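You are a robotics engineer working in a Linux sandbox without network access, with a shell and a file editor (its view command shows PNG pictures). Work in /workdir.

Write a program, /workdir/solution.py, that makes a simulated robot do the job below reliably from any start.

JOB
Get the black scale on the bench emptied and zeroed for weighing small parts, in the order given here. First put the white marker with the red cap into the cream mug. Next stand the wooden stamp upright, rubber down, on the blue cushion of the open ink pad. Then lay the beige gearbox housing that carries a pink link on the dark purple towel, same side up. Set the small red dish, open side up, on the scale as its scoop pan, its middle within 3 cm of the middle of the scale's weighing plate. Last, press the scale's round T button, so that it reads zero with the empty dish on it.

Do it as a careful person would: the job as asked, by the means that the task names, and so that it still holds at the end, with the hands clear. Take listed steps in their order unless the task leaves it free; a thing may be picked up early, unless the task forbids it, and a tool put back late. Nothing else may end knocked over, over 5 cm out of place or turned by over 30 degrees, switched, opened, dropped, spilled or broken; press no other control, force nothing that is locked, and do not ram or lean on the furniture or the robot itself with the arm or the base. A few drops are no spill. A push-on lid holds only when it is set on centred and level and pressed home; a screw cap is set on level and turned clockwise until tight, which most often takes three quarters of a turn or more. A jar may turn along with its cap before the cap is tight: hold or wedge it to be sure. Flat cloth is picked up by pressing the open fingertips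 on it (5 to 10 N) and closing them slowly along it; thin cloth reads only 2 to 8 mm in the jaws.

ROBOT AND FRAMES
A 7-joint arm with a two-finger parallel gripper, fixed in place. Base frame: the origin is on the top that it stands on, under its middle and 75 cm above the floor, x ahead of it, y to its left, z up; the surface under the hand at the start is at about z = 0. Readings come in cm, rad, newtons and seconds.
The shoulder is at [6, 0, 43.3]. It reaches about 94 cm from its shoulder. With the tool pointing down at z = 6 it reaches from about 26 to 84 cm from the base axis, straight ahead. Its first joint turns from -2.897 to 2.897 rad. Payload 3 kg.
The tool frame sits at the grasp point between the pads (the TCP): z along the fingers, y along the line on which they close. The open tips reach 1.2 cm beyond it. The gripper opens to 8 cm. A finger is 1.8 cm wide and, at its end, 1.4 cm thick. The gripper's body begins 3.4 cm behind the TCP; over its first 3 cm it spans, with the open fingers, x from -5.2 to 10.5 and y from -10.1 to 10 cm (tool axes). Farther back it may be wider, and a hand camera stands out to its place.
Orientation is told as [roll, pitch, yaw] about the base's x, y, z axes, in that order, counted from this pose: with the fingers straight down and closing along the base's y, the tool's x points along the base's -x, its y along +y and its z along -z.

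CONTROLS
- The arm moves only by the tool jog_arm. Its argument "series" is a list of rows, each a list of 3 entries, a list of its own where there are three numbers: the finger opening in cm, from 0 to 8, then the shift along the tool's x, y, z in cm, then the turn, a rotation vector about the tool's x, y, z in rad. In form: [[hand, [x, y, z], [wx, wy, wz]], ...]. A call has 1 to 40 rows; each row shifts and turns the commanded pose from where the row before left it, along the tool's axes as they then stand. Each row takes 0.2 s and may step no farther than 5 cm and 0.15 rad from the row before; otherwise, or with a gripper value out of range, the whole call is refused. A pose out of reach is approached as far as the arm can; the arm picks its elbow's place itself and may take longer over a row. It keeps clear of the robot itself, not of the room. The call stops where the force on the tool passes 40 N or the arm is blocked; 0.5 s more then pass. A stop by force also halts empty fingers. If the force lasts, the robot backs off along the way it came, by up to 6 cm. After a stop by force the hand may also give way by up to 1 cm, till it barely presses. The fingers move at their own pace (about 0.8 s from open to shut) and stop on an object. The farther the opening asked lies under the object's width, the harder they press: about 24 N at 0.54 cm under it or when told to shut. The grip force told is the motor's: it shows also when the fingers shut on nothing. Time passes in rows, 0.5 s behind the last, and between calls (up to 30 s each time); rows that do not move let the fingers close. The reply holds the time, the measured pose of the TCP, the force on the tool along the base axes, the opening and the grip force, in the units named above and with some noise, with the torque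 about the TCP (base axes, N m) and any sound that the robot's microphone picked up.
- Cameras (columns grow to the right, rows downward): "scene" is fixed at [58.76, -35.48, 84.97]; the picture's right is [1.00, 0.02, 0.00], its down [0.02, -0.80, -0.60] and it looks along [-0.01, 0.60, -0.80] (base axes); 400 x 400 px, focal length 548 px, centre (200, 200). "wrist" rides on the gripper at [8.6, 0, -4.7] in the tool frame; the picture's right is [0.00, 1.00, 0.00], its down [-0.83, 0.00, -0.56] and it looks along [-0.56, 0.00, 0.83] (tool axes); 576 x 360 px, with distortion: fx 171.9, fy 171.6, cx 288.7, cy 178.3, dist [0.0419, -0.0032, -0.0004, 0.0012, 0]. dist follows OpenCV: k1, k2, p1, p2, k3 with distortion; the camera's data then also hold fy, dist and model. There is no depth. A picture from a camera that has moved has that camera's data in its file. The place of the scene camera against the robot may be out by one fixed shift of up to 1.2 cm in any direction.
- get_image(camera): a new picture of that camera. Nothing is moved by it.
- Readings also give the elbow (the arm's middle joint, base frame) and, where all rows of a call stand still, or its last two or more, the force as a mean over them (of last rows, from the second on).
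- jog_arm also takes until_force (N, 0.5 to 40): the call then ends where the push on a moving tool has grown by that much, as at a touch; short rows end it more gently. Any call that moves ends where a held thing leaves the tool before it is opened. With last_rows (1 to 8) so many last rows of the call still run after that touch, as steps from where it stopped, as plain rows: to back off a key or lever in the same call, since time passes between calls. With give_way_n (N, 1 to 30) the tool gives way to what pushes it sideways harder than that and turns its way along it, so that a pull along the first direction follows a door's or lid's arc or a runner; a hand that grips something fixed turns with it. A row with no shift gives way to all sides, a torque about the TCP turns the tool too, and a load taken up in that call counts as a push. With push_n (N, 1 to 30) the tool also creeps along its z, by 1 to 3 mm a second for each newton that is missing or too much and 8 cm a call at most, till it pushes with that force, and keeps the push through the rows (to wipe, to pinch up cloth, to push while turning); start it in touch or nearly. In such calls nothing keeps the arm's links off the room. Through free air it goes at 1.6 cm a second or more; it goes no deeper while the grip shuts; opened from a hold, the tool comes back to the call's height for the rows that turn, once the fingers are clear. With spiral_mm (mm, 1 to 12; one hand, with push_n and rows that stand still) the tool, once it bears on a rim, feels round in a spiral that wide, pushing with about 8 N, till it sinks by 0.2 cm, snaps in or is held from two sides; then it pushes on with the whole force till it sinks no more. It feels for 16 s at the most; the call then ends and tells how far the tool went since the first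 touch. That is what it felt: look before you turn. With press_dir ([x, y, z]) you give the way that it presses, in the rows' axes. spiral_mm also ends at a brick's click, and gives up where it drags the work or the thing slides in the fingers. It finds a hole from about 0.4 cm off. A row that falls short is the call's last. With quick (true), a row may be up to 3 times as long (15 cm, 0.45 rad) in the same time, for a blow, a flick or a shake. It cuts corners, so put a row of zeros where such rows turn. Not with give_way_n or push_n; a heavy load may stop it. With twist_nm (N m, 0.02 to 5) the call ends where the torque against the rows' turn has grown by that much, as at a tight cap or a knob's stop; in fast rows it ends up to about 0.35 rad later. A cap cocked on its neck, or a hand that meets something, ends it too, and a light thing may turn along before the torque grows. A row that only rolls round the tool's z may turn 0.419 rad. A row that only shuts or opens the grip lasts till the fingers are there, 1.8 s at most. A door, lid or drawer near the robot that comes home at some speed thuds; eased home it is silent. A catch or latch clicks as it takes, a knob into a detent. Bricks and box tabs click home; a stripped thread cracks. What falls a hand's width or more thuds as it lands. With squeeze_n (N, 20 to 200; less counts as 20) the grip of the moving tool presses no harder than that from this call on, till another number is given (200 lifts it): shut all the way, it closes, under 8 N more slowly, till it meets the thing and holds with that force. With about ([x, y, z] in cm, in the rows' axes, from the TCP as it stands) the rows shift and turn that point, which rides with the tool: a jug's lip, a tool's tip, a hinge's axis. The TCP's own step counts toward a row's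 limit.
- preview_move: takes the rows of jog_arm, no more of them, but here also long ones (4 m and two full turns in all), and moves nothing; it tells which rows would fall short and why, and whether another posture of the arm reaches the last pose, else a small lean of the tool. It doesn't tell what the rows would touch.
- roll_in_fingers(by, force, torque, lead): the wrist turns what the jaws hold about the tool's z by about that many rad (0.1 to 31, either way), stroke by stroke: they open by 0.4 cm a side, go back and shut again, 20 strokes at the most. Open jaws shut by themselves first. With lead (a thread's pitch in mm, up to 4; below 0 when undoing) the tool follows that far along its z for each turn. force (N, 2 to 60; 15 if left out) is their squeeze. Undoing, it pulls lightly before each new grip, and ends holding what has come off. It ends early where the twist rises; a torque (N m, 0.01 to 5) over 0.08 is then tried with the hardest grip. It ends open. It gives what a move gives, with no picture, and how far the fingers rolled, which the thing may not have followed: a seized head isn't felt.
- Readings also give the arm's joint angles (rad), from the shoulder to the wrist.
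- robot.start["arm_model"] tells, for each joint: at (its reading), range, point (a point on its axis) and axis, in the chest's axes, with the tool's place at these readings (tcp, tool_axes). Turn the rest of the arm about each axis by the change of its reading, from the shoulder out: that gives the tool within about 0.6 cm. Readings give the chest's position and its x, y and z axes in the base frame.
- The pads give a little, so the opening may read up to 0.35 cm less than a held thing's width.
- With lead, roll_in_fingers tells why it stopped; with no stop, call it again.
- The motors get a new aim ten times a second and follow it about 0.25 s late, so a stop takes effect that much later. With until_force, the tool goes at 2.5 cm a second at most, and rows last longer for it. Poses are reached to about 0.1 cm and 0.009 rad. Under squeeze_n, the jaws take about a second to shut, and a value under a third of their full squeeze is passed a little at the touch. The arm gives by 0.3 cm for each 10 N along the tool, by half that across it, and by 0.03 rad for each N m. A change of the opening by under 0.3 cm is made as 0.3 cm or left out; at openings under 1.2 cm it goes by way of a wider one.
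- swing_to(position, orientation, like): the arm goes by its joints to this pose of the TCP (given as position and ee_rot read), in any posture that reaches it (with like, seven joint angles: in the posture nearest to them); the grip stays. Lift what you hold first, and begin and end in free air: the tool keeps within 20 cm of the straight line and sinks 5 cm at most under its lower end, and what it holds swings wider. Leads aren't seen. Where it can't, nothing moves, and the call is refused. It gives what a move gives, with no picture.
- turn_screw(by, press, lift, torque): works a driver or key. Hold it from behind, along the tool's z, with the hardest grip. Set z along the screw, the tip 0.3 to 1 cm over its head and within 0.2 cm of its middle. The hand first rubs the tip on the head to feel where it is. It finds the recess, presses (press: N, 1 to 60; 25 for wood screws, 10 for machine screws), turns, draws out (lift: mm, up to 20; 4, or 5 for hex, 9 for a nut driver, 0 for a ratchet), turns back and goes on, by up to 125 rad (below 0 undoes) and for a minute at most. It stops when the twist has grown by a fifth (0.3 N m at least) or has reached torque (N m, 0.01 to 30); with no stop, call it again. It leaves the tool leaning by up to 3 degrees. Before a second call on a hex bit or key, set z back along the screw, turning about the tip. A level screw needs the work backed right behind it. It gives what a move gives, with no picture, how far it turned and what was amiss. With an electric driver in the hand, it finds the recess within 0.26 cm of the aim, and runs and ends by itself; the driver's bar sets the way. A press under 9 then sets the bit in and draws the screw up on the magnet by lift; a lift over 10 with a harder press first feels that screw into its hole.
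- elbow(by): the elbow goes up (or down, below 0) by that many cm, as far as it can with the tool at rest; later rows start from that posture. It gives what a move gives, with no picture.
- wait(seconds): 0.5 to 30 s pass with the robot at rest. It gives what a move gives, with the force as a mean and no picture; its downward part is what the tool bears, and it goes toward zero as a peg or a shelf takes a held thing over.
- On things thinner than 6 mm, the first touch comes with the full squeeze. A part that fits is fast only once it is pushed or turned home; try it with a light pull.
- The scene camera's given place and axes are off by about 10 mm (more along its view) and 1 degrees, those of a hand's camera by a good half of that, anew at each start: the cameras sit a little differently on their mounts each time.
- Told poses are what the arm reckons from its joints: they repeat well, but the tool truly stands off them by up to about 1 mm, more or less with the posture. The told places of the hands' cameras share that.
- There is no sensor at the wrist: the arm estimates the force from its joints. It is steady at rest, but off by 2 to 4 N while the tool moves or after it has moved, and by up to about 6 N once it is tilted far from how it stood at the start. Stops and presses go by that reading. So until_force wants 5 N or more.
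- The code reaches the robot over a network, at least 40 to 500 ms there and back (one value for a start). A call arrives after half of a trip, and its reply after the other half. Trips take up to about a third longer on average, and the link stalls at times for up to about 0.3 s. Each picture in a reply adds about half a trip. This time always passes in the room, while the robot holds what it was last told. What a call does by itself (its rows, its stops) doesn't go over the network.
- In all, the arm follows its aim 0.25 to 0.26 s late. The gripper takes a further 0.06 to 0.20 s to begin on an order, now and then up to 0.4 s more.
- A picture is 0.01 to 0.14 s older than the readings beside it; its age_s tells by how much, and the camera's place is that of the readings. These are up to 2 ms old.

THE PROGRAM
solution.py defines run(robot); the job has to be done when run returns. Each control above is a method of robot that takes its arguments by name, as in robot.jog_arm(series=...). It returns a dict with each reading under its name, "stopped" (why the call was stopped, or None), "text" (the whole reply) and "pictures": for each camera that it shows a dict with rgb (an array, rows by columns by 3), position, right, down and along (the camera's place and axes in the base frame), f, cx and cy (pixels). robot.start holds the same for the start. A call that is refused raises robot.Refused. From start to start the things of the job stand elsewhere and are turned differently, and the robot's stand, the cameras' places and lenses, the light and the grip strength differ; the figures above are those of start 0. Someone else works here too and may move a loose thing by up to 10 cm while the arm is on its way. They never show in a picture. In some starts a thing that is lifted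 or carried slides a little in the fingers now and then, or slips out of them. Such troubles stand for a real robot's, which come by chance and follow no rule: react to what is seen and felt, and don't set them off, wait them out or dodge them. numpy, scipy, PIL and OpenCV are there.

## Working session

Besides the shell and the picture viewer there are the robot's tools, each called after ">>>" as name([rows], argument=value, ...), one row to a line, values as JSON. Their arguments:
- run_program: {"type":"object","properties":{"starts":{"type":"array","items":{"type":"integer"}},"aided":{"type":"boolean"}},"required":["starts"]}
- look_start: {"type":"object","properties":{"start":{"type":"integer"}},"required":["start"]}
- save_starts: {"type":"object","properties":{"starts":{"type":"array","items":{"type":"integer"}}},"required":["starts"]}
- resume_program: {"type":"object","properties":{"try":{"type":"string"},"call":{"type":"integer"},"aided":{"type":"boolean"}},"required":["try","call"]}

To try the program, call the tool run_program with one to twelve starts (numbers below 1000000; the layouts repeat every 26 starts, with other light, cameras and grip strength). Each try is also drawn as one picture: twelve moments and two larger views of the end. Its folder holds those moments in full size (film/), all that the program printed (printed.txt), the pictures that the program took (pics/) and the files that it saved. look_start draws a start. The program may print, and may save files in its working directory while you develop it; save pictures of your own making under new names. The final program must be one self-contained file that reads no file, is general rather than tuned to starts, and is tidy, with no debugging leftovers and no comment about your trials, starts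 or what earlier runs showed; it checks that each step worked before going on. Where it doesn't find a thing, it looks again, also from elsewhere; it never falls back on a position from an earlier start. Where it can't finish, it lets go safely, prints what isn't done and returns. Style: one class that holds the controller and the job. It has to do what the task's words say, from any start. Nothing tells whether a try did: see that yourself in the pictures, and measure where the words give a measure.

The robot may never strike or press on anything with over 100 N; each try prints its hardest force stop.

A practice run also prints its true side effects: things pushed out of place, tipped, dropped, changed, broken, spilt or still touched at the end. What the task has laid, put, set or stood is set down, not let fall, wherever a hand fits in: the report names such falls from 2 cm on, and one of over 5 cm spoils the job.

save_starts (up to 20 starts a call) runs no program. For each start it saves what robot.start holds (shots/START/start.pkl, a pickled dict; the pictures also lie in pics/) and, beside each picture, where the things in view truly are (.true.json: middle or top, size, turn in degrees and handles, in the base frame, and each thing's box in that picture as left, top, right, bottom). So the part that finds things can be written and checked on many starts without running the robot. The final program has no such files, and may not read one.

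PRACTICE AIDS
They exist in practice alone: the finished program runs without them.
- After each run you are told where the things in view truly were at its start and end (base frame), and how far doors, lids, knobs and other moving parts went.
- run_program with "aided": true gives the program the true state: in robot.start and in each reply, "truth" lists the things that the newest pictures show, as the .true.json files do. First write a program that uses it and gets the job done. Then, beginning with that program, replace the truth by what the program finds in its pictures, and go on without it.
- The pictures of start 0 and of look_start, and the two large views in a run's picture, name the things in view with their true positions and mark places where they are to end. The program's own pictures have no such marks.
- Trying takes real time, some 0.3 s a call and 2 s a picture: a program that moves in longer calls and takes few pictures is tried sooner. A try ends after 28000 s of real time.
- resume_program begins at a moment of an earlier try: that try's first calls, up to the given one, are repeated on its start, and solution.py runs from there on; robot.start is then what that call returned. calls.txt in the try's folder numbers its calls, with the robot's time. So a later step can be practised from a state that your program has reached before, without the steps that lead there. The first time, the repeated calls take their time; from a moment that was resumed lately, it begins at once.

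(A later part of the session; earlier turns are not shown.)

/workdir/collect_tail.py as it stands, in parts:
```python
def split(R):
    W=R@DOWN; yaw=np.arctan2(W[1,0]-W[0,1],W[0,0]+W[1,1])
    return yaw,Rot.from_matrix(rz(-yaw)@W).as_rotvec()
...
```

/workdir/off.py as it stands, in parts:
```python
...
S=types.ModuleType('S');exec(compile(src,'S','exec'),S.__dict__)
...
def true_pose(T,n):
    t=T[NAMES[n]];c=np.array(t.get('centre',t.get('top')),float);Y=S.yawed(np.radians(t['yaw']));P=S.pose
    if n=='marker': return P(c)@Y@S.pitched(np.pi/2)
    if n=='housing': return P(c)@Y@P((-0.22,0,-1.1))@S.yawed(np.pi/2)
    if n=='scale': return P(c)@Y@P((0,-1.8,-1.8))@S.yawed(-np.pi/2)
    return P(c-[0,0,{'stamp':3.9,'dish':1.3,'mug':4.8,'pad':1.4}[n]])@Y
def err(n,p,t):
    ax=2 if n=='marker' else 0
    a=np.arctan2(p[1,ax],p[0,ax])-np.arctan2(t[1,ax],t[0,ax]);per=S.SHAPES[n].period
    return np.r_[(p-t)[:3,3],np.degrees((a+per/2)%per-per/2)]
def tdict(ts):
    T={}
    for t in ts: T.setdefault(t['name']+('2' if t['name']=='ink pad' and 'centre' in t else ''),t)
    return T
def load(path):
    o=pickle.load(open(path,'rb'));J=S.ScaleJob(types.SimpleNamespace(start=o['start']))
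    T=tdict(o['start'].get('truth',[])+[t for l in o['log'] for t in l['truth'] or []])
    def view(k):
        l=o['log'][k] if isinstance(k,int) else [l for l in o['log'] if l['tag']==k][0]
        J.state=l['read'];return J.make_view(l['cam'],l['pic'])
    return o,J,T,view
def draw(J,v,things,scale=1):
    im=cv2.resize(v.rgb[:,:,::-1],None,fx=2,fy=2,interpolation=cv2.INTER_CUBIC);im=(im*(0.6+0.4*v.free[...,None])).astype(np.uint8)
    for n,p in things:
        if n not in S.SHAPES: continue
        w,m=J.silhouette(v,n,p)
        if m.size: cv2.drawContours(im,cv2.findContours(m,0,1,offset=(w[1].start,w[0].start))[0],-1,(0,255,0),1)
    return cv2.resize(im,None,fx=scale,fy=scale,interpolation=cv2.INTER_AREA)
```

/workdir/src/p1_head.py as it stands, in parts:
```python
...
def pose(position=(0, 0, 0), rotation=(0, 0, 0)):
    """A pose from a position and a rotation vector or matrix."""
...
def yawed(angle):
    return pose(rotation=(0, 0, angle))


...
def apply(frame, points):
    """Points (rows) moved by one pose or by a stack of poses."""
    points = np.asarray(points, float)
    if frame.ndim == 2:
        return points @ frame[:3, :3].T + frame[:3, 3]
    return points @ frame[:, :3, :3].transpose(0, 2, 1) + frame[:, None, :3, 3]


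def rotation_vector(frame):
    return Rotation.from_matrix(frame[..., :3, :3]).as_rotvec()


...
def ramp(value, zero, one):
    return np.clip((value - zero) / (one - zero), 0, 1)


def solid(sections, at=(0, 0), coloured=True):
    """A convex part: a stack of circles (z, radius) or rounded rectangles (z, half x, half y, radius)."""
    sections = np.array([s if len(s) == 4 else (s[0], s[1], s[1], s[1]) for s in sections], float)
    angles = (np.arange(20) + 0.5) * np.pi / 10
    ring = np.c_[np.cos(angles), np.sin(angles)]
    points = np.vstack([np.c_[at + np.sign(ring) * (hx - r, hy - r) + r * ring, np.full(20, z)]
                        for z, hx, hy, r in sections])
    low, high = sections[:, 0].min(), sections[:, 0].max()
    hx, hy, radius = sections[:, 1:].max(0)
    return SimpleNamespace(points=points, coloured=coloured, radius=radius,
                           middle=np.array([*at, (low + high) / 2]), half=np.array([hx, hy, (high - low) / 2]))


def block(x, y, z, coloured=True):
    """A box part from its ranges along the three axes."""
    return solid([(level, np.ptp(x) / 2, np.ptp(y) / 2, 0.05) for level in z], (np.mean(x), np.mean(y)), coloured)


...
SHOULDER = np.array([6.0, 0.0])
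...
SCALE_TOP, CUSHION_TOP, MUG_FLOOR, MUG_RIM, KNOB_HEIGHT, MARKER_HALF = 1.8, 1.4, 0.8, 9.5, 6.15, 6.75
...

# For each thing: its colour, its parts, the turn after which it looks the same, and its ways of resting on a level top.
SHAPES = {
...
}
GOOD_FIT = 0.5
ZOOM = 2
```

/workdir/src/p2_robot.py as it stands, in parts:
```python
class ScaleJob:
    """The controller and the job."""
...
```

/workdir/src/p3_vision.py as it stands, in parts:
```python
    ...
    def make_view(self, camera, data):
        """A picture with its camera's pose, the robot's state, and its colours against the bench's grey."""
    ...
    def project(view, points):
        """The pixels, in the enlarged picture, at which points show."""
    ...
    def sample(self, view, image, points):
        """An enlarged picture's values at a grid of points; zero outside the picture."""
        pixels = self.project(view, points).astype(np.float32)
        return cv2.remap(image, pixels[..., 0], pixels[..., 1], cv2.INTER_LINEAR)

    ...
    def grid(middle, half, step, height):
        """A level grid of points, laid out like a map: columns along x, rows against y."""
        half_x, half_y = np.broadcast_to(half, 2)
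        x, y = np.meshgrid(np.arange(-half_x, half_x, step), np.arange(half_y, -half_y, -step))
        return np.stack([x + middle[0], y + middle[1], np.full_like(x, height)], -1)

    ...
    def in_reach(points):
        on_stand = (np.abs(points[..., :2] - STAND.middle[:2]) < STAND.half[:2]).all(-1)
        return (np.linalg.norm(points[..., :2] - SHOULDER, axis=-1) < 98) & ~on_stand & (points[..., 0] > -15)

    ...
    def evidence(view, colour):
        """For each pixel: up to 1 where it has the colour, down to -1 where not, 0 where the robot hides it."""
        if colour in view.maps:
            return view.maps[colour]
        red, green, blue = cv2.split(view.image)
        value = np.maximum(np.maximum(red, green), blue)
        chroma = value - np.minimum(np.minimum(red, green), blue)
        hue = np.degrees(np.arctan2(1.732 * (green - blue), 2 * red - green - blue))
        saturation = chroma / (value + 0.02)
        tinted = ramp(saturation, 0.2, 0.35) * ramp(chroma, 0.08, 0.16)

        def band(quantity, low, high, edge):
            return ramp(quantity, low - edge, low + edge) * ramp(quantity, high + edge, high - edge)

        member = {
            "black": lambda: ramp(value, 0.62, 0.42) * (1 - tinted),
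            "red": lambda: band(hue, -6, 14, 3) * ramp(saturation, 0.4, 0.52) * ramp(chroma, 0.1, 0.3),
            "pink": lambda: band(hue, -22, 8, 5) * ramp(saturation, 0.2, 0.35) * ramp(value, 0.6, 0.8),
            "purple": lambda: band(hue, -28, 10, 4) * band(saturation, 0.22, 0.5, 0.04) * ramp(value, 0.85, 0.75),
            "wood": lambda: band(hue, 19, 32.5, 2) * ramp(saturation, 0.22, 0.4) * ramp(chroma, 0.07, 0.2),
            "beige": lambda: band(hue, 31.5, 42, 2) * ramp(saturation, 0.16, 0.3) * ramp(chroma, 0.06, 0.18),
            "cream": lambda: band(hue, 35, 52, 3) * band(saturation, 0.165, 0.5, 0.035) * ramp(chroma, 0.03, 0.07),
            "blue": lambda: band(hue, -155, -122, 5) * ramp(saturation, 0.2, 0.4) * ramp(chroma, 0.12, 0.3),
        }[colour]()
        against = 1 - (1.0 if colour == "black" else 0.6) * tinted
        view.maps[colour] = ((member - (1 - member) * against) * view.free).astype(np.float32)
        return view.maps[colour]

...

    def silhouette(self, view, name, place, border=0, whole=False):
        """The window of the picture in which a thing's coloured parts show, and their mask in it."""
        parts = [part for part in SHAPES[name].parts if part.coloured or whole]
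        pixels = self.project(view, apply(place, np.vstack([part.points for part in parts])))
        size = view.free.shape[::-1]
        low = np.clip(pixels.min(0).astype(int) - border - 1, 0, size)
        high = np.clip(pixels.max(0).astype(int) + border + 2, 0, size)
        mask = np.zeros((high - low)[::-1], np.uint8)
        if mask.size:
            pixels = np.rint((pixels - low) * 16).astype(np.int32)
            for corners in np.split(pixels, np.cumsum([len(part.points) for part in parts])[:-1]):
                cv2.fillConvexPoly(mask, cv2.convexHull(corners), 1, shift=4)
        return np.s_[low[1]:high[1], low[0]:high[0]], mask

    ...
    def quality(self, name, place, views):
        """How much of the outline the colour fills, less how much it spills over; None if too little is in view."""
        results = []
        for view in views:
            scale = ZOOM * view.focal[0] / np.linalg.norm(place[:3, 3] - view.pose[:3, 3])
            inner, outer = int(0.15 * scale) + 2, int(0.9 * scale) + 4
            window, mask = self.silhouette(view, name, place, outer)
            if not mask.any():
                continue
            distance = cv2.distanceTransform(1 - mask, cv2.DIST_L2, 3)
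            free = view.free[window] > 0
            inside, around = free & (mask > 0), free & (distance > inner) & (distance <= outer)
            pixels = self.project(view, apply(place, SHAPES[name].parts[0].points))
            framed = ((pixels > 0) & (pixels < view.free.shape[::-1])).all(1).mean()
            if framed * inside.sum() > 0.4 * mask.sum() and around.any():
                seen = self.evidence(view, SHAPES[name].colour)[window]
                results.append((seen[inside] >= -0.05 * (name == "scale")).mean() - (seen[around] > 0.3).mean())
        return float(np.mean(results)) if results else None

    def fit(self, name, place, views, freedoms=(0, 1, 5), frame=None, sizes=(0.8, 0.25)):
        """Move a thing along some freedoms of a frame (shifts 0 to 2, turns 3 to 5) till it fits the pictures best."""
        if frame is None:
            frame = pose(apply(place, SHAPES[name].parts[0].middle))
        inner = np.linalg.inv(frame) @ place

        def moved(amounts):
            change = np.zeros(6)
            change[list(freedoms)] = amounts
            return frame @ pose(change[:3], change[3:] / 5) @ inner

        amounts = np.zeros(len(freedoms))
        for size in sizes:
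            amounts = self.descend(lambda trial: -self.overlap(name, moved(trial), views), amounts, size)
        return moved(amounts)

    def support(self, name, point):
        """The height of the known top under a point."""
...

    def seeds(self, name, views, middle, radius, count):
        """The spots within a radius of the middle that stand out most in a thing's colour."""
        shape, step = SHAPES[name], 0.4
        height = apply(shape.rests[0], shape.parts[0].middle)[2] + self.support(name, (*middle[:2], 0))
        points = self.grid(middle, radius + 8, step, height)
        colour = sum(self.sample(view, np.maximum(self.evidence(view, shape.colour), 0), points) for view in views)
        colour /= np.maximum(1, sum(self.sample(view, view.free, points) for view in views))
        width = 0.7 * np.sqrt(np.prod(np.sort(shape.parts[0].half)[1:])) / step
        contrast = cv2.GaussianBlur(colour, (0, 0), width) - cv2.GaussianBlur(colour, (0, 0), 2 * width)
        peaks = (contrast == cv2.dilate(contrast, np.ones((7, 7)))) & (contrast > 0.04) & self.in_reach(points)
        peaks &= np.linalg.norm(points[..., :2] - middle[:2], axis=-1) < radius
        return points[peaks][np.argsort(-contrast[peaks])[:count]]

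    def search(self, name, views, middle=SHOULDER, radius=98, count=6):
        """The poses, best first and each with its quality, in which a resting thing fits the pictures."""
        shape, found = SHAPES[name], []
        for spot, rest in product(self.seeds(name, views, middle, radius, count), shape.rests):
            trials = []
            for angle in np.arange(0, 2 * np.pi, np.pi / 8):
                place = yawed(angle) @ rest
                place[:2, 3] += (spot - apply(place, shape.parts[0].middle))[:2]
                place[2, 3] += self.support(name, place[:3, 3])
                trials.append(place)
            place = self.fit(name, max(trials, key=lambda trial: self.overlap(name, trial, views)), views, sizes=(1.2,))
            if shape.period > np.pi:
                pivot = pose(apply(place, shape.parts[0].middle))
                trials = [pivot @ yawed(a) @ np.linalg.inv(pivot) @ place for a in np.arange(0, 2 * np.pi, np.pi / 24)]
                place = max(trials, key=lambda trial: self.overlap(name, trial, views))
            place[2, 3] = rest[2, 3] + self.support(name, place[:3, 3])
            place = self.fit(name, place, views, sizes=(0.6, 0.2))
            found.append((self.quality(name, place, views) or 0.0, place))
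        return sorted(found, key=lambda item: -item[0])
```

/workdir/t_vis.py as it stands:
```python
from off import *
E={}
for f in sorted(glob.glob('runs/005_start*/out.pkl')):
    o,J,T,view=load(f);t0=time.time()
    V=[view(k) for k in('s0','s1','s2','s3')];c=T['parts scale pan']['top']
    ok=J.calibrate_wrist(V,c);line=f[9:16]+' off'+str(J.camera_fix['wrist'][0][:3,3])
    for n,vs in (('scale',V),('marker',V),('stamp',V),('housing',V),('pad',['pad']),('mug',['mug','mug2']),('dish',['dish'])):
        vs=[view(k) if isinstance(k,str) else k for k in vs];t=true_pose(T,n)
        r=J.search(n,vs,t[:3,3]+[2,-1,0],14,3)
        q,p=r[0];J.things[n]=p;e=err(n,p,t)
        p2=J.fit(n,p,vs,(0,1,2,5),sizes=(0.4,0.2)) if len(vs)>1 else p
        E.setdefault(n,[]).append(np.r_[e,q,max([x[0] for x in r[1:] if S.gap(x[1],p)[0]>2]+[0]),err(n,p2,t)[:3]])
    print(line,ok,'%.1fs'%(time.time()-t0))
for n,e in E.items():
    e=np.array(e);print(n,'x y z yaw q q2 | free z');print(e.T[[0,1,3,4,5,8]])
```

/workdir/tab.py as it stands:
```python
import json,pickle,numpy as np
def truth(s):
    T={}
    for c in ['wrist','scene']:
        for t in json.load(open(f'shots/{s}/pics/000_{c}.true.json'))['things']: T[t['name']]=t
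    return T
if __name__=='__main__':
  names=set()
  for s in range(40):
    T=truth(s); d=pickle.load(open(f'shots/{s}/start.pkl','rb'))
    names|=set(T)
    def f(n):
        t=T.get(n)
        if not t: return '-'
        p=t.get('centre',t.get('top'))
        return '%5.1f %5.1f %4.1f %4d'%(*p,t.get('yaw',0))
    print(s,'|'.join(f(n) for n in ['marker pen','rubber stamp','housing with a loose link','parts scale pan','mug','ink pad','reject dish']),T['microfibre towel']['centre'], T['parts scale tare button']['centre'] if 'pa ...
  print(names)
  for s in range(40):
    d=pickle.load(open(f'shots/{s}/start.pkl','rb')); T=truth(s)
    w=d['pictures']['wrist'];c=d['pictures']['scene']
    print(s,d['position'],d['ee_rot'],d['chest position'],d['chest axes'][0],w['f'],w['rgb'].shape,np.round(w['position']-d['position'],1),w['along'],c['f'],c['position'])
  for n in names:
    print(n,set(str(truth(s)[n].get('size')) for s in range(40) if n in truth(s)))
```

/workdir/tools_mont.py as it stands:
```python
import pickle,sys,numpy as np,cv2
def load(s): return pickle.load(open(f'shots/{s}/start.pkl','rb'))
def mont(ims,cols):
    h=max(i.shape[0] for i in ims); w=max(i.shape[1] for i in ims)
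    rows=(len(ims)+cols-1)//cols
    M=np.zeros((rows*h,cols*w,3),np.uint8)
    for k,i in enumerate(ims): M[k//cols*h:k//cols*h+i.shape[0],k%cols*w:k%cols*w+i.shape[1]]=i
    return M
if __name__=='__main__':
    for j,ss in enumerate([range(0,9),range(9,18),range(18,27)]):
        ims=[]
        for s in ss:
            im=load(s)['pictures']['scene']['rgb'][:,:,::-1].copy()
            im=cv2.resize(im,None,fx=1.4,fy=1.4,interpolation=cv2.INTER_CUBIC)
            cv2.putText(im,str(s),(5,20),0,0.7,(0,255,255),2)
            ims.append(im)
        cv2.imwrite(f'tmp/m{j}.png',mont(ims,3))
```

```bash
cd /workdir; python3 - <<'E'
import re
p=open('src/p1_head.py').read()
p=p.replace('def solid(sections, at=(0, 0), coloured=True):','def solid(sections, colour=None, at=(0, 0)):')
p=p.replace('points=points, coloured=coloured, radius','points=points, colour=colour, radius')
p=p.replace('def block(x, y, z, coloured=True):','def block(x, y, z, colour=None):').replace('for level in z], (np.mean(x), np.mean(y)), coloured)','for level in z], colour, (np.mean(x), np.mean(y)))')
i=p.index('# For each thing');j=p.index('GOOD_FIT')
p=p[:i]+'''# For each thing: its parts, the main one first, and its ways of resting on a level top.
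SHAPES = {
    "scale": [solid([(0.5, 10.8, 8.3, 2.0), (1.3, 11.0, 8.5, 2.0), (SCALE_TOP, 11.0, 8.5, 2.0)], "black")],
    "marker": [solid([(1.75, 1.0), (6.4, 1.0), (MARKER_HALF, 0.75)], "red"),
               solid([(-MARKER_HALF, 0.75), (-5.95, 0.88)], "red"),
               solid([(-5.95, 0.9), (1.75, 0.9)], "white")],
    "stamp": [solid([(0.35, 3.1, 1.6, 0.3), (2.0, 3.1, 1.6, 0.3)], "wood"),
              solid([(2.0, 0.8), (3.6, 0.7)], "wood"),
              solid([(3.6, 0.7), (5.6, 1.45), (6.2, 1.53), (6.8, 1.4), (7.4, 0.85), (7.8, 0.1)], "wood"),
              block((-2.9, 2.9), (-1.4, 1.4), (0.0, 0.35))],
    "housing": [solid([(0.0, 5.95, 2.58, 0.6), (2.15, 5.95, 2.58, 0.6)], "beige")],
    "dish": [solid([(0.0, 4.7, 3.2, 0.7), (2.5, 5.0, 3.5, 0.9)], "red")],
    "mug": [solid([(0.0, 3.5), (0.8, 3.8), (MUG_RIM, 3.9)], "cream"),
            block((3.7, 6.6), (-0.6, 0.6), (7.0, 8.2), "cream"),
            block((3.7, 6.6), (-0.6, 0.6), (2.2, 3.4), "cream"),
            block((6.5, 7.6), (-0.6, 0.6), (3.2, 7.4), "cream")],
    "pad": [solid([(CUSHION_TOP - 0.05, 4.8, 2.9, 0.2), (CUSHION_TOP, 4.8, 2.9, 0.2)], "blue"),
            block((-5.5, 5.5), (-3.6, 3.6), (0.0, 1.6))],
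}
RESTS = {name: [pose()] for name in SHAPES} | {
    "marker": [pose((0, 0, 0.93), (0, np.pi / 2, 0))],
    "stamp": [pose(), pose((0, 3.5, 1.6), (np.pi / 2, 0, 0))],
}
'''+p[j:]
open('src/p1_head.py','w').write(p)
v=open('src/p3_vision.py').read()
i=v.index('    def silhouette(');j=v.index('    def fit(')
v=v[:i]+'''    def silhouette(self, view, parts, place, border=0):
        """The window of the picture in which some parts of a thing show, and their mask in it."""
        pixels = self.project(view, apply(place, np.vstack([part.points for part in parts])))
        size = view.free.shape[::-1]
        low = np.clip(pixels.min(0).astype(int) - border - 1, 0, size)
        high = np.clip(pixels.max(0).astype(int) + border + 2, 0, size)
        mask = np.zeros((high - low)[::-1], np.uint8)
        if mask.size:
            pixels = np.rint((pixels - low) * 16).astype(np.int32)
            for corners in np.split(pixels, np.cumsum([len(part.points) for part in parts])[:-1]):
                cv2.fillConvexPoly(mask, cv2.convexHull(corners), 1, shift=4)
        return np.s_[low[1]:high[1], low[0]:high[0]], mask

    @staticmethod
    def by_colour(name):
        colours = dict.fromkeys(part.colour for part in SHAPES[name] if part.colour)
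        return [(colour, [part for part in SHAPES[name] if part.colour == colour]) for colour in colours]

    def overlap(self, name, place, views):
        """The evidence for a thing's colours, summed over its outline in the pictures."""
        total = 0.0
        for view, (colour, parts) in product(views, self.by_colour(name)):
            window, mask = self.silhouette(view, parts, place)
            if mask.size:
                total += cv2.mean(self.evidence(view, colour)[window], mask)[0] * cv2.countNonZero(mask)
        return total

    def quality(self, name, place, views):
        """How much of its outline a thing's colours fill, less how much they spill over; None if it is out of view."""
        results = []
        for view in views:
            pixels_per_cm = ZOOM * view.focal[0] / np.linalg.norm(place[:3, 3] - view.pose[:3, 3])
            inner, outer = int(0.15 * pixels_per_cm) + 2, int(0.9 * pixels_per_cm) + 4
            fills = []
            for colour, parts in self.by_colour(name):
                window, mask = self.silhouette(view, parts, place, outer)
                pixels = self.project(view, apply(place, parts[0].points))
                framed = ((pixels > 0) & (pixels < view.free.shape[::-1])).all(1).mean()
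                free = view.free[window] > 0
                if framed * mask[free].sum() <= 0.35 * mask.sum():
                    break
                seen = self.evidence(view, colour)[window]
                distance = cv2.distanceTransform(1 - mask, cv2.DIST_L2, 3)
                around = seen[free & (distance > inner) & (distance <= outer)]
                spill = (around > 0.3).mean() if around.size and colour != "white" else 0.0
                fills.append((seen[free & (mask > 0)] > -0.05).mean() - spill)
            if fills:
                results.append(np.mean(fills))
        return float(np.mean(results)) if results else None

'''+v[j:]
v=v.replace('SHAPES[name].parts[0]','SHAPES[name][0]')
i=v.index('    def seeds(')
v=v[:i]+'''    def seeds(self, name, views, middle, radius, count):
        """The spots within a radius of the middle that stand out most in a thing's main colour."""
        main, step = SHAPES[name][0], 0.4
        height = apply(RESTS[name][0], main.middle)[2] + self.support(name, (*middle[:2], 0))
        points = self.grid(middle, radius + 8, step, height)
        colour = sum(self.sample(view, np.maximum(self.evidence(view, main.colour), 0), points) for view in views)
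        colour /= np.maximum(1, sum(self.sample(view, view.free, points) for view in views))
        width = 0.7 * np.sqrt(np.prod(np.sort(main.half)[1:])) / step
        contrast = cv2.GaussianBlur(colour, (0, 0), width) - cv2.GaussianBlur(colour, (0, 0), 2 * width)
        peaks = (contrast == cv2.dilate(contrast, np.ones((7, 7)))) & (contrast > 0.04) & self.in_reach(points)
        peaks &= np.linalg.norm(points[..., :2] - middle[:2], axis=-1) < radius
        return points[peaks][np.argsort(-contrast[peaks])[:count]]

    def search(self, name, views, middle=SHOULDER, radius=98, count=6):
        """The poses, best first and each with its quality, in which a resting thing fits the pictures."""
        anchor, found = SHAPES[name][0].middle, []

        def laid(rest, spot, angle):
            place = yawed(angle) @ rest
            place[:2, 3] += (spot - apply(place, anchor))[:2]
            place[2, 3] += self.support(name, place[:3, 3])
            return place

        def score(place):
            return self.overlap(name, place, views)

        for spot, rest in product(self.seeds(name, views, middle, radius, count), RESTS[name]):
            trials = [self.fit(name, laid(rest, spot, angle), views, sizes=(1.5,)) for angle in (0.0, 1.05, 2.1)]
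            place = max(trials, key=score)
            spot, start = apply(place, anchor), rotation_vector(place @ np.linalg.inv(rest))[2]
            place = max((laid(rest, spot, start + angle) for angle in np.arange(48) * np.pi / 24), key=score)
            place = self.fit(name, place, views, sizes=(0.6, 0.2))
            found.append((self.quality(name, place, views) or 0.0, place))
        return sorted(found, key=lambda item: -item[0])

'''
v=v.replace('''            "blue": lambda''','''            "white": lambda: ramp(red - blue, 0.02, 0.06) * ramp(saturation, 0.26, 0.18) * ramp(value, 0.45, 0.65),
            "blue": lambda''')
v=v.replace('''        against = 1 - (1.0 if colour == "black" else 0.6) * tinted
''','''        against = 1 - {"black": 1.0, "white": 0.0}.get(colour, 0.6) * tinted
''')
open('src/p3_vision.py','w').write(v)
o=open('off.py').read()
o=o.replace("per=S.SHAPES[n].period","per=2*np.pi if n in('marker','mug') else np.pi")
o=o.replace("    return P(c-[0,0,{","    if n=='mug': return P(c)@Y@P((-1.9,0,-4.8))\n    return P(c-[0,0,{")
o=o.replace("w,m=J.silhouette(v,n,p)","w,m=J.silhouette(v,[a for a in S.SHAPES[n] if a.colour],p)")
open('off.py','w').write(o)
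E
sed -i 's/    print(line,ok.*/    print(ok,"%.1fs"%(time.time()-t0),end=" ")/' t_vis.py; python3 t_vis.py
cat > t_scene.py <<'E'
from off import *
from tab import truth
for s in range(40):
    st=pickle.load(open(f'shots/{s}/start.pkl','rb'));J=S.ScaleJob(types.SimpleNamespace(start=st))
    T=tdict([t for c in('scene','wrist') for t in __import__('json').load(open(f'shots/{s}/pics/000_{c}.true.json'))['things']])
    v=J.make_view('scene',st['pictures']['scene']);line='%2d'%s;t0=time.time()
    for n in('scale','mug','pad','dish'):
        r=J.search(n,[v]);t=true_pose(T,n)
        d=[np.linalg.norm((p-t)[:2,3]) for q,p in r]
        line+=' | %s q%.2f d%.1f other %.2f'%(n,r[0][0],d[0],max([q for (q,p),dd in zip(r,d) if dd>7]+[0]))+(' BAD' if d[0]>6 else '') if r else ' | NONE'
    if 'BAD' in line or 'NONE' in line or s<4: print(line,'%.1fs'%(time.time()-t0))
E
python3 t_scene.py
```

```text
True 5.9s True 6.3s True 6.0s True 5.7s True 4.2s True 4.2s True 5.2s True 4.6s True 3.7s True 3.8s True 5.3s True 4.3s scale x y z yaw q q2 | free z
[[-0.08 -0.18 -0.09 -0.04 -0.07 -0.14 -0.13 -0.22 -0.17 -0.03 -0.16 -0.08]
 [-0.2  -0.27 -0.15 -0.13 -0.17 -0.18  0.13 -0.11  0.15 -0.03 -0.11 -0.16]
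 [ 0.06  0.21  1.04 -0.36  0.05  0.09 -0.78 -0.25 -0.18  0.11 -0.43  0.14]
 [ 0.78  0.76  0.76  0.78  0.78  0.79  0.77  0.75  0.76  0.79  0.78  0.78]
 [ 0.    0.    0.    0.    0.    0.    0.    0.    0.    0.    0.    0.  ]
 [-0.27 -0.41 -0.42 -0.45 -0.39 -0.58 -0.67 -0.81 -0.91 -0.24 -0.72 -0.51]]
marker x y z yaw q q2 | free z
[[-0.07 -0.09  0.09 -0.06  0.04  0.01 -0.06 -0.1  -0.16  0.05  0.06 -0.03]
 [-0.12 -0.1   0.01 -0.12 -0.02 -0.1   0.1   0.05  0.17  0.16  0.33 -0.04]
 [-0.38 -0.11  0.5  -0.92 -0.12 -1.29 -0.86 -0.39 -1.05  0.28 -0.26 -0.52]
 [ 0.84  0.86  0.86  0.83  0.84  0.76  0.83  0.84  0.78  0.82  0.78  0.84]
 [ 0.23  0.51  0.51  0.49  0.49  0.45  0.49  0.5   0.47  0.    0.48  0.49]
 [ 0.03  0.18  0.11 -0.01  0.03 -0.14 -0.19 -0.14 -0.29 -0.   -0.29 -0.13]]
stamp x y z yaw q q2 | free z
[[ 0.02 -0.17 -0.14  0.07 -0.03 -0.04 -0.14 -0.12 -0.16  0.07 -0.14 -0.01]
 [ 0.06  0.09  0.23 -0.14  0.11  0.   -0.01  0.02 -0.    0.07 -0.01 -0.  ]
 [ 1.23  2.62 -1.51 -2.95  0.58 -0.68 -1.51 -1.67  1.99 -2.65 -2.25 -1.66]
 [ 0.93  0.91  0.91  0.88  0.92  0.91  0.89  0.91  0.88  0.93  0.9   0.91]
 [ 0.49  0.53  0.51  0.51  0.55  0.53  0.43  0.55  0.45  0.52  0.53  0.51]
 [ 0.    0.01  0.01 -0.1  -0.   -0.   -0.13 -0.17 -0.28  0.11 -0.24 -0.1 ]]
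housing x y z yaw q q2 | free z
[[-0.04  0.03 -0.04  0.12  0.06  0.01  0.09  0.1   0.2  -0.05  0.05  0.03]
 [-0.07 -0.06  0.01 -0.02 -0.02 -0.04 -0.14 -0.06 -0.02  0.01  0.03 -0.05]
 [-0.3   0.87  0.31 -0.48  0.37 -0.03 -0.41 -0.35  0.21 -0.32 -0.13  0.12]
 [ 0.86  0.87  0.8   0.85  0.86  0.85  0.86  0.84  0.81  0.84  0.85  0.84]
 [ 0.    0.    0.    0.    0.    0.    0.    0.    0.    0.    0.    0.  ]
 [-0.18 -0.07 -0.2  -0.24 -0.1  -0.41 -0.27 -0.28 -0.62 -0.19 -0.3  -0.3 ]]
pad x y z yaw q q2 | free z
[[-0.09 -0.04  0.04  0.07  0.04 -0.11 -0.02 -0.    0.02  0.   -0.02  0.05]
 [-0.13 -0.01  0.08 -0.16  0.02 -0.01 -0.05  0.02 -0.2  -0.01 -0.07 -0.06]
 [-0.08  1.06  1.59 -0.7  -0.   -0.03 -0.28 -0.25 -0.1   0.69 -0.58  0.21]
 [ 1.    1.    1.    1.    1.    1.    1.    1.    1.    1.    1.    1.  ]
 [ 0.    0.    0.    0.    0.    0.    0.    0.    0.    0.    0.    0.  ]
 [ 0.    0.    0.    0.    0.    0.    0.    0.    0.    0.    0.    0.  ]]
mug x y z yaw q q2 | free z
[[ 0.    0.08  0.11 -0.09 -0.06 -0.07  0.14 -0.36 -0.28  0.03  0.07  0.04]
 [ 0.09  0.06  0.13 -0.04 -0.    0.13  0.15  0.15  0.19  0.13  0.13 -0.1 ]
 [-0.48  0.79  1.33 -0.63 -1.1   0.03  1.3  -3.95 -0.94  1.44 -0.19 -0.19]
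 [ 0.9   0.88  0.84  0.93  0.88  0.84  0.88  0.88  0.86  0.89  0.85  0.89]
 [ 0.    0.    0.    0.    0.    0.    0.    0.    0.    0.    0.    0.  ]
 [ 0.06 -0.21 -0.19 -0.24 -0.1  -0.21 -0.46 -0.48 -0.57 -0.25 -0.47 -0.25]]
dish x y z yaw q q2 | free z
[[-0.11 -0.06 -0.04  0.01  0.02 -0.36 -0.16 -0.11 -0.14  0.02 -0.08 -0.12]
 [ 0.    0.05  0.11  0.02 -0.01 -0.01  0.23  0.12  0.19 -0.02 -0.03  0.01]
 [ 0.36  0.93  0.68 -0.39  0.51  0.56 -2.02 -0.65 -0.61  0.71  0.63 -0.26]
 [ 0.96  0.94  0.91  0.92  0.95  0.89  0.91  0.89  0.89  0.96  0.92  0.93]
 [ 0.    0.    0.    0.    0.    0.    0.    0.    0.    0.    0.    0.  ]
 [ 0.    0.    0.    0.    0.    0.    0.    0.    0.    0.    0.    0.  ]]
 0 | scale q0.98 d54.0 other 0.98 BAD | mug q0.92 d1.5 other 0.50 | pad q1.00 d1.4 other 0.00 | dish q0.92 d2.4 other 0.18 1.1s
 1 | scale q0.93 d1.7 other 0.90 | mug q0.96 d3.0 other 0.40 | pad q0.91 d2.2 other 0.90 | dish q0.86 d52.0 other 0.86 BAD 2.2s
 2 | scale q0.95 d56.6 other 0.95 BAD | mug q0.86 d2.7 other 0.41 | pad q1.00 d2.1 other 0.98 | dish q0.84 d3.3 other 0.51 2.1s
 3 | scale q0.90 d1.5 other 0.46 | mug q0.88 d0.6 other 0.50 | pad q0.99 d1.5 other 0.96 | dish q0.83 d1.0 other 0.14 1.7s
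 4 | scale q0.59 d8.2 other 0.59 BAD | mug q0.93 d3.3 other 0.70 | pad q1.00 d3.4 other 0.81 | dish q0.89 d2.5 other 0.13 2.0s
 5 | scale q0.94 d55.0 other 0.94 BAD | mug q0.91 d4.2 other 0.32 | pad q1.00 d1.9 other 0.29 | dish q0.87 d4.2 other 0.80 1.8s
 6 | scale q0.96 d52.8 other 0.96 BAD | mug q0.96 d2.1 other 0.42 | pad q1.00 d0.7 other 0.73 | dish q0.85 d2.4 other 0.73 1.8s
 7 | scale q0.92 d52.4 other 0.92 BAD | mug q0.96 d3.4 other 0.48 | pad q0.99 d4.2 other 0.73 | dish q0.83 d3.9 other 0.17 1.6s
 8 | scale q0.94 d55.9 other 0.94 BAD | mug q0.90 d1.0 other 0.29 | pad q1.00 d0.5 other 0.66 | dish q0.80 d2.6 other 0.36 1.7s
 9 | scale q0.97 d51.5 other 0.97 BAD | mug q0.90 d1.1 other 0.43 | pad q1.00 d0.8 other 0.00 | dish q0.83 d1.0 other 0.55 1.6s
10 | scale q0.73 d3.7 other 0.44 | mug q0.97 d8.0 other 0.97 BAD | pad q1.00 d5.9 other 0.86 | dish q0.86 d40.0 other 0.86 BAD 1.8s
11 | scale q0.97 d53.0 other 0.97 BAD | mug q0.93 d4.7 other 0.38 | pad q0.99 d3.1 other 0.79 | dish q0.85 d4.1 other 0.56 1.5s
14 | scale q0.99 d55.3 other 0.99 BAD | mug q0.93 d2.2 other 0.39 | pad q1.00 d1.8 other 0.55 | dish q0.85 d1.3 other 0.19 1.7s
16 | scale q0.96 d50.6 other 0.96 BAD | mug q0.96 d3.4 other 0.47 | pad q1.00 d2.8 other 0.63 | dish q0.84 d2.7 other 0.43 1.9s
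17 | scale q0.96 d50.8 other 0.96 BAD | mug q0.91 d0.2 other 0.41 | pad q1.00 d0.4 other 0.00 | dish q0.86 d0.5 other 0.42 1.4s
19 | scale q0.95 d51.4 other 0.95 BAD | mug q0.89 d0.6 other 0.45 | pad q1.00 d0.9 other 0.00 | dish q0.87 d0.4 other 0.34 1.3s
21 | scale q0.95 d53.6 other 0.95 BAD | mug q0.87 d2.5 other 0.44 | pad q1.00 d2.4 other 0.00 | dish q0.85 d3.2 other 0.37 1.3s
24 | scale q0.86 d1.0 other 0.43 | mug q0.86 d1.6 other 0.46 | pad q0.99 d2.0 other 0.82 | dish q0.84 d42.0 other 0.84 BAD 1.9s
25 | scale q0.46 d12.2 other 0.46 BAD | mug q0.91 d0.9 other 0.36 | pad q1.00 d1.6 other 0.99 | dish q0.88 d1.2 other 0.51 1.5s
26 | scale q0.99 d59.2 other 0.99 BAD | mug q0.90 d2.9 other 0.32 | pad q0.99 d3.1 other 0.36 | dish q0.83 d52.1 other 0.83 BAD 1.4s
28 | scale q0.69 d1.6 other 0.60 | mug q0.86 d1.1 other 0.33 | pad q1.00 d1.3 other 0.52 | dish q0.90 d37.6 other 0.90 BAD 1.2s
29 | scale q0.95 d50.6 other 0.95 BAD | mug q0.82 d1.0 other 0.32 | pad q1.00 d0.8 other 0.00 | dish q0.80 d1.1 other 0.17 1.4s
30 | scale q0.85 d1.5 other 0.51 | mug q0.92 d2.9 other 0.39 | pad q1.00 d2.3 other 0.96 | dish q0.90 d49.0 other 0.90 BAD 1.5s
31 | scale q0.94 d49.1 other 0.94 BAD | mug q0.91 d1.3 other 0.38 | pad q1.00 d1.7 other 0.00 | dish q0.80 d1.3 other 0.74 1.4s
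33 | scale q0.97 d55.7 other 0.97 BAD | mug q0.87 d1.6 other 0.40 | pad q1.00 d1.5 other 0.08 | dish q0.79 d1.6 other 0.76 2.1s
34 | scale q0.82 d6.8 other 0.29 BAD | mug q0.80 d6.4 other 0.36 BAD | pad q0.42 d10.7 other 0.42 BAD | dish q0.77 d3.4 other 0.14 1.2s
35 | scale q0.93 d54.4 other 0.93 BAD | mug q0.90 d2.5 other 0.33 | pad q0.98 d2.8 other 0.00 | dish q0.85 d3.7 other 0.71 1.7s
36 | scale q0.94 d44.3 other 0.94 BAD | mug q0.89 d1.1 other 0.32 | pad q0.86 d2.0 other 0.54 | dish q0.86 d1.4 other 0.18 1.7s
```

```bash
cd /workdir; ls; wc -l src/*; cat src/p1_head.py src/p2_robot.py
```

```text
base.py
col.py
collect_tail.py
kin.py
off.py
pics
runs
shots
solution.py
src
start0
t_scene.py
t_vis.py
tab.py
tmp
tools_mont.py
vis0.py
  130 src/p1_head.py
   53 src/p2_robot.py
  290 src/p3_vision.py
  473 total
"""Empty the bench scale, set the red dish on it and zero it.

Lengths are in cm, angles in rad, and poses are 4 x 4 matrices in the base frame.
Each thing is found by fitting the outline of its shape to its colour in the pictures.
"""
from itertools import combinations, product
from types import SimpleNamespace

import cv2
import numpy as np
from scipy.optimize import least_squares, minimize
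from scipy.spatial.transform import Rotation


def pose(position=(0, 0, 0), rotation=(0, 0, 0)):
    """A pose from a position and a rotation vector or matrix."""
    result = np.eye(4)
    rotation = np.asarray(rotation, float)
    result[:3, :3] = cv2.Rodrigues(rotation)[0] if rotation.ndim == 1 else rotation
    result[:3, 3] = position
    return result


def yawed(angle):
    return pose(rotation=(0, 0, angle))


def pitched(angle):
    return pose(rotation=(0, angle, 0))


def apply(frame, points):
    """Points (rows) moved by one pose or by a stack of poses."""
    points = np.asarray(points, float)
    if frame.ndim == 2:
        return points @ frame[:3, :3].T + frame[:3, 3]
    return points @ frame[:, :3, :3].transpose(0, 2, 1) + frame[:, None, :3, 3]


def rotation_vector(frame):
    return Rotation.from_matrix(frame[..., :3, :3]).as_rotvec()


def gap(first, second):
    """The distance and the angle between two poses."""
    step = np.linalg.inv(first) @ second
    return np.linalg.norm(step[:3, 3]), np.linalg.norm(rotation_vector(step))


def ramp(value, zero, one):
    return np.clip((value - zero) / (one - zero), 0, 1)


def solid(sections, colour=None, at=(0, 0)):
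    """A convex part: a stack of circles (z, radius) or rounded rectangles (z, half x, half y, radius)."""
    sections = np.array([s if len(s) == 4 else (s[0], s[1], s[1], s[1]) for s in sections], float)
    angles = (np.arange(20) + 0.5) * np.pi / 10
    ring = np.c_[np.cos(angles), np.sin(angles)]
    points = np.vstack([np.c_[at + np.sign(ring) * (hx - r, hy - r) + r * ring, np.full(20, z)]
                        for z, hx, hy, r in sections])
    low, high = sections[:, 0].min(), sections[:, 0].max()
    hx, hy, radius = sections[:, 1:].max(0)
    return SimpleNamespace(points=points, colour=colour, radius=radius,
                           middle=np.array([*at, (low + high) / 2]), half=np.array([hx, hy, (high - low) / 2]))


def block(x, y, z, colour=None):
    """A box part from its ranges along the three axes."""
    return solid([(level, np.ptp(x) / 2, np.ptp(y) / 2, 0.05) for level in z], colour, (np.mean(x), np.mean(y)))


def skin(part, spacing):
    """Points spread over the sides and the ends of a part."""
    rings = part.points.reshape(-1, 20, 3)
    middle = np.array([*part.middle[:2], 0])
    cores = [ring * (0, 0, 1) + middle for ring in (rings[0], rings[-1])]
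    rings = [cores[0], *rings, cores[1]]
    points = []
    for low, high in zip(rings, rings[1:]):
        for share in np.linspace(0, 1, int(np.linalg.norm(high - low, axis=1).max() / spacing) + 2):
            ring = low + share * (high - low)
            for a, b in zip(ring, np.roll(ring, 1, axis=0)):
                points.append(np.linspace(a, b, int(np.linalg.norm(b - a) / spacing) + 1, endpoint=False))
    points = np.vstack(points)
    points = points[np.argsort(-np.abs(points - part.middle).sum(1))]
    return points[np.unique(np.floor((points - part.middle) / (0.8 * spacing)), axis=0, return_index=True)[1]]


# The tool with its fingers straight down and closing along the base's y.
DOWN = pose(rotation=np.diag([-1.0, 1.0, -1.0]))
SHOULDER = np.array([6.0, 0.0])
CAMERA_IN_TOOL = np.array([8.58, 0.0, -4.73])
HAND = [solid([(-3.4, 2.0, 10.1, 0.8), (-5.5, 2.4, 10.4, 0.8), (-10.3, 3.0, 10.2, 1.0)]),
        block((-5.3, -2.6), (-1.6, 1.6), (-8.6, -4.6)),
        block((7.5, 11.2), (-1.7, 1.7), (-8.8, -4.6)),
        block((2.6, 7.6), (-0.7, 0.7), (-10.4, -7.2)),
        solid([(-10.3, 4.6), (-25.0, 5.2)]),
        block((-4.2, 4.2), (-9.5, -3.0), (-15.8, -11.3))]
STAND = block((-22.0, 16.5), (-15.0, 22.5), (0.0, 10.3))

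SCALE_TOP, CUSHION_TOP, MUG_FLOOR, MUG_RIM, KNOB_HEIGHT, MARKER_HALF = 1.8, 1.4, 0.8, 9.5, 6.15, 6.75
# Places on the scale, whose x points to the end with the display.
PLATE, DISPLAY, BUTTON = (-1.8, 0.0, SCALE_TOP), (8.6, 0.0, SCALE_TOP), (8.6, 5.5, 2.1)

# For each thing: its parts, the main one first, and its ways of resting on a level top.
SHAPES = {
    "scale": [solid([(0.5, 10.8, 8.3, 2.0), (1.3, 11.0, 8.5, 2.0), (SCALE_TOP, 11.0, 8.5, 2.0)], "black")],
    "marker": [solid([(1.75, 1.0), (6.4, 1.0), (MARKER_HALF, 0.75)], "red"),
               solid([(-MARKER_HALF, 0.75), (-5.95, 0.88)], "red"),
               solid([(-5.95, 0.9), (1.75, 0.9)], "white")],
    "stamp": [solid([(0.35, 3.1, 1.6, 0.3), (2.0, 3.1, 1.6, 0.3)], "wood"),
              solid([(2.0, 0.8), (3.6, 0.7)], "wood"),
              solid([(3.6, 0.7), (5.6, 1.45), (6.2, 1.53), (6.8, 1.4), (7.4, 0.85), (7.8, 0.1)], "wood"),
              block((-2.9, 2.9), (-1.4, 1.4), (0.0, 0.35))],
    "housing": [solid([(0.0, 5.95, 2.58, 0.6), (2.15, 5.95, 2.58, 0.6)], "beige")],
    "dish": [solid([(0.0, 4.7, 3.2, 0.7), (2.5, 5.0, 3.5, 0.9)], "red")],
    "mug": [solid([(0.0, 3.5), (0.8, 3.8), (MUG_RIM, 3.9)], "cream"),
            block((3.7, 6.6), (-0.6, 0.6), (7.0, 8.2), "cream"),
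            block((3.7, 6.6), (-0.6, 0.6), (2.2, 3.4), "cream"),
            block((6.5, 7.6), (-0.6, 0.6), (3.2, 7.4), "cream")],
    "pad": [solid([(CUSHION_TOP - 0.05, 4.8, 2.9, 0.2), (CUSHION_TOP, 4.8, 2.9, 0.2)], "blue"),
            block((-5.5, 5.5), (-3.6, 3.6), (0.0, 1.6))],
}
RESTS = {name: [pose()] for name in SHAPES} | {
    "marker": [pose((0, 0, 0.93), (0, np.pi / 2, 0))],
    "stamp": [pose(), pose((0, 3.5, 1.6), (np.pi / 2, 0, 0))],
}
GOOD_FIT = 0.5
ZOOM = 2


class ScaleJob:
    """The controller and the job."""

    def __init__(self, robot):
        self.robot = robot
        self.state = robot.start
        self.arm = {key: np.array(value, float) for key, value in robot.start["arm_model"].items()}
        self.chest = pose(robot.start["chest position"], np.array(robot.start["chest axes"]).T)
        self.opening = 8.0
        self.things = {}
        self.held = None
        self.in_hand = None
        self.calibrated = False
        self.camera_fix = {"wrist": (pose(), pose()), "scene": (pose(), pose())}
        self.bench_grey = {"wrist": np.full(3, 170, np.float32), "scene": np.full(3, 170, np.float32)}
        self.hand_points = np.vstack([skin(part, 1.3) for part in HAND])

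    # ------------------------------------------------------------------ the arm

    @property
    def tool(self):
        return pose(self.state["position"], Rotation.from_euler("xyz", self.state["ee_rot"]).as_matrix()) @ DOWN

    @property
    def joints(self):
        return np.array(self.state["joint angles"], float)

    @staticmethod
    def fingers(opening):
        """The tips and the shanks of both fingers."""
        parts = []
        for side in (-1, 1):
            inner = side * opening / 2
            parts += [block((-0.95, 0.95), (inner, inner + side * 1.45), (-1.0, 1.2)),
                      block((-1.05, 1.05), (inner + side * 0.5, inner + side * 2.1), (-1.9, -1.0)),
                      block((-1.05, 1.05), (inner, inner + side * 2.7), (-3.6, -1.9))]
        return parts

    def forward(self, joints):
        """For rows of joint angles: the tool's poses, the joints' axes and a point on each axis."""
        frame = np.tile(self.chest, (len(joints), 1, 1))
        axes, points = [], []
        for axis, point, angles in zip(self.arm["axis"], self.arm["point"], (joints - self.arm["at"]).T):
            axis = axis / np.linalg.norm(axis)
            axes.append(frame[:, :3, :3] @ axis)
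            points.append(frame[:, :3, :3] @ point + frame[:, :3, 3])
            step = np.tile(np.eye(4), (len(joints), 1, 1))
            step[:, :3, :3] = Rotation.from_rotvec(np.outer(angles, axis)).as_matrix()
            step[:, :3, 3] = point - step[:, :3, :3] @ point
            frame = frame @ step
        return frame @ pose(self.arm["tcp"], self.arm["tool_axes"].T), np.stack(axes, 1), np.stack(points, 1)
```

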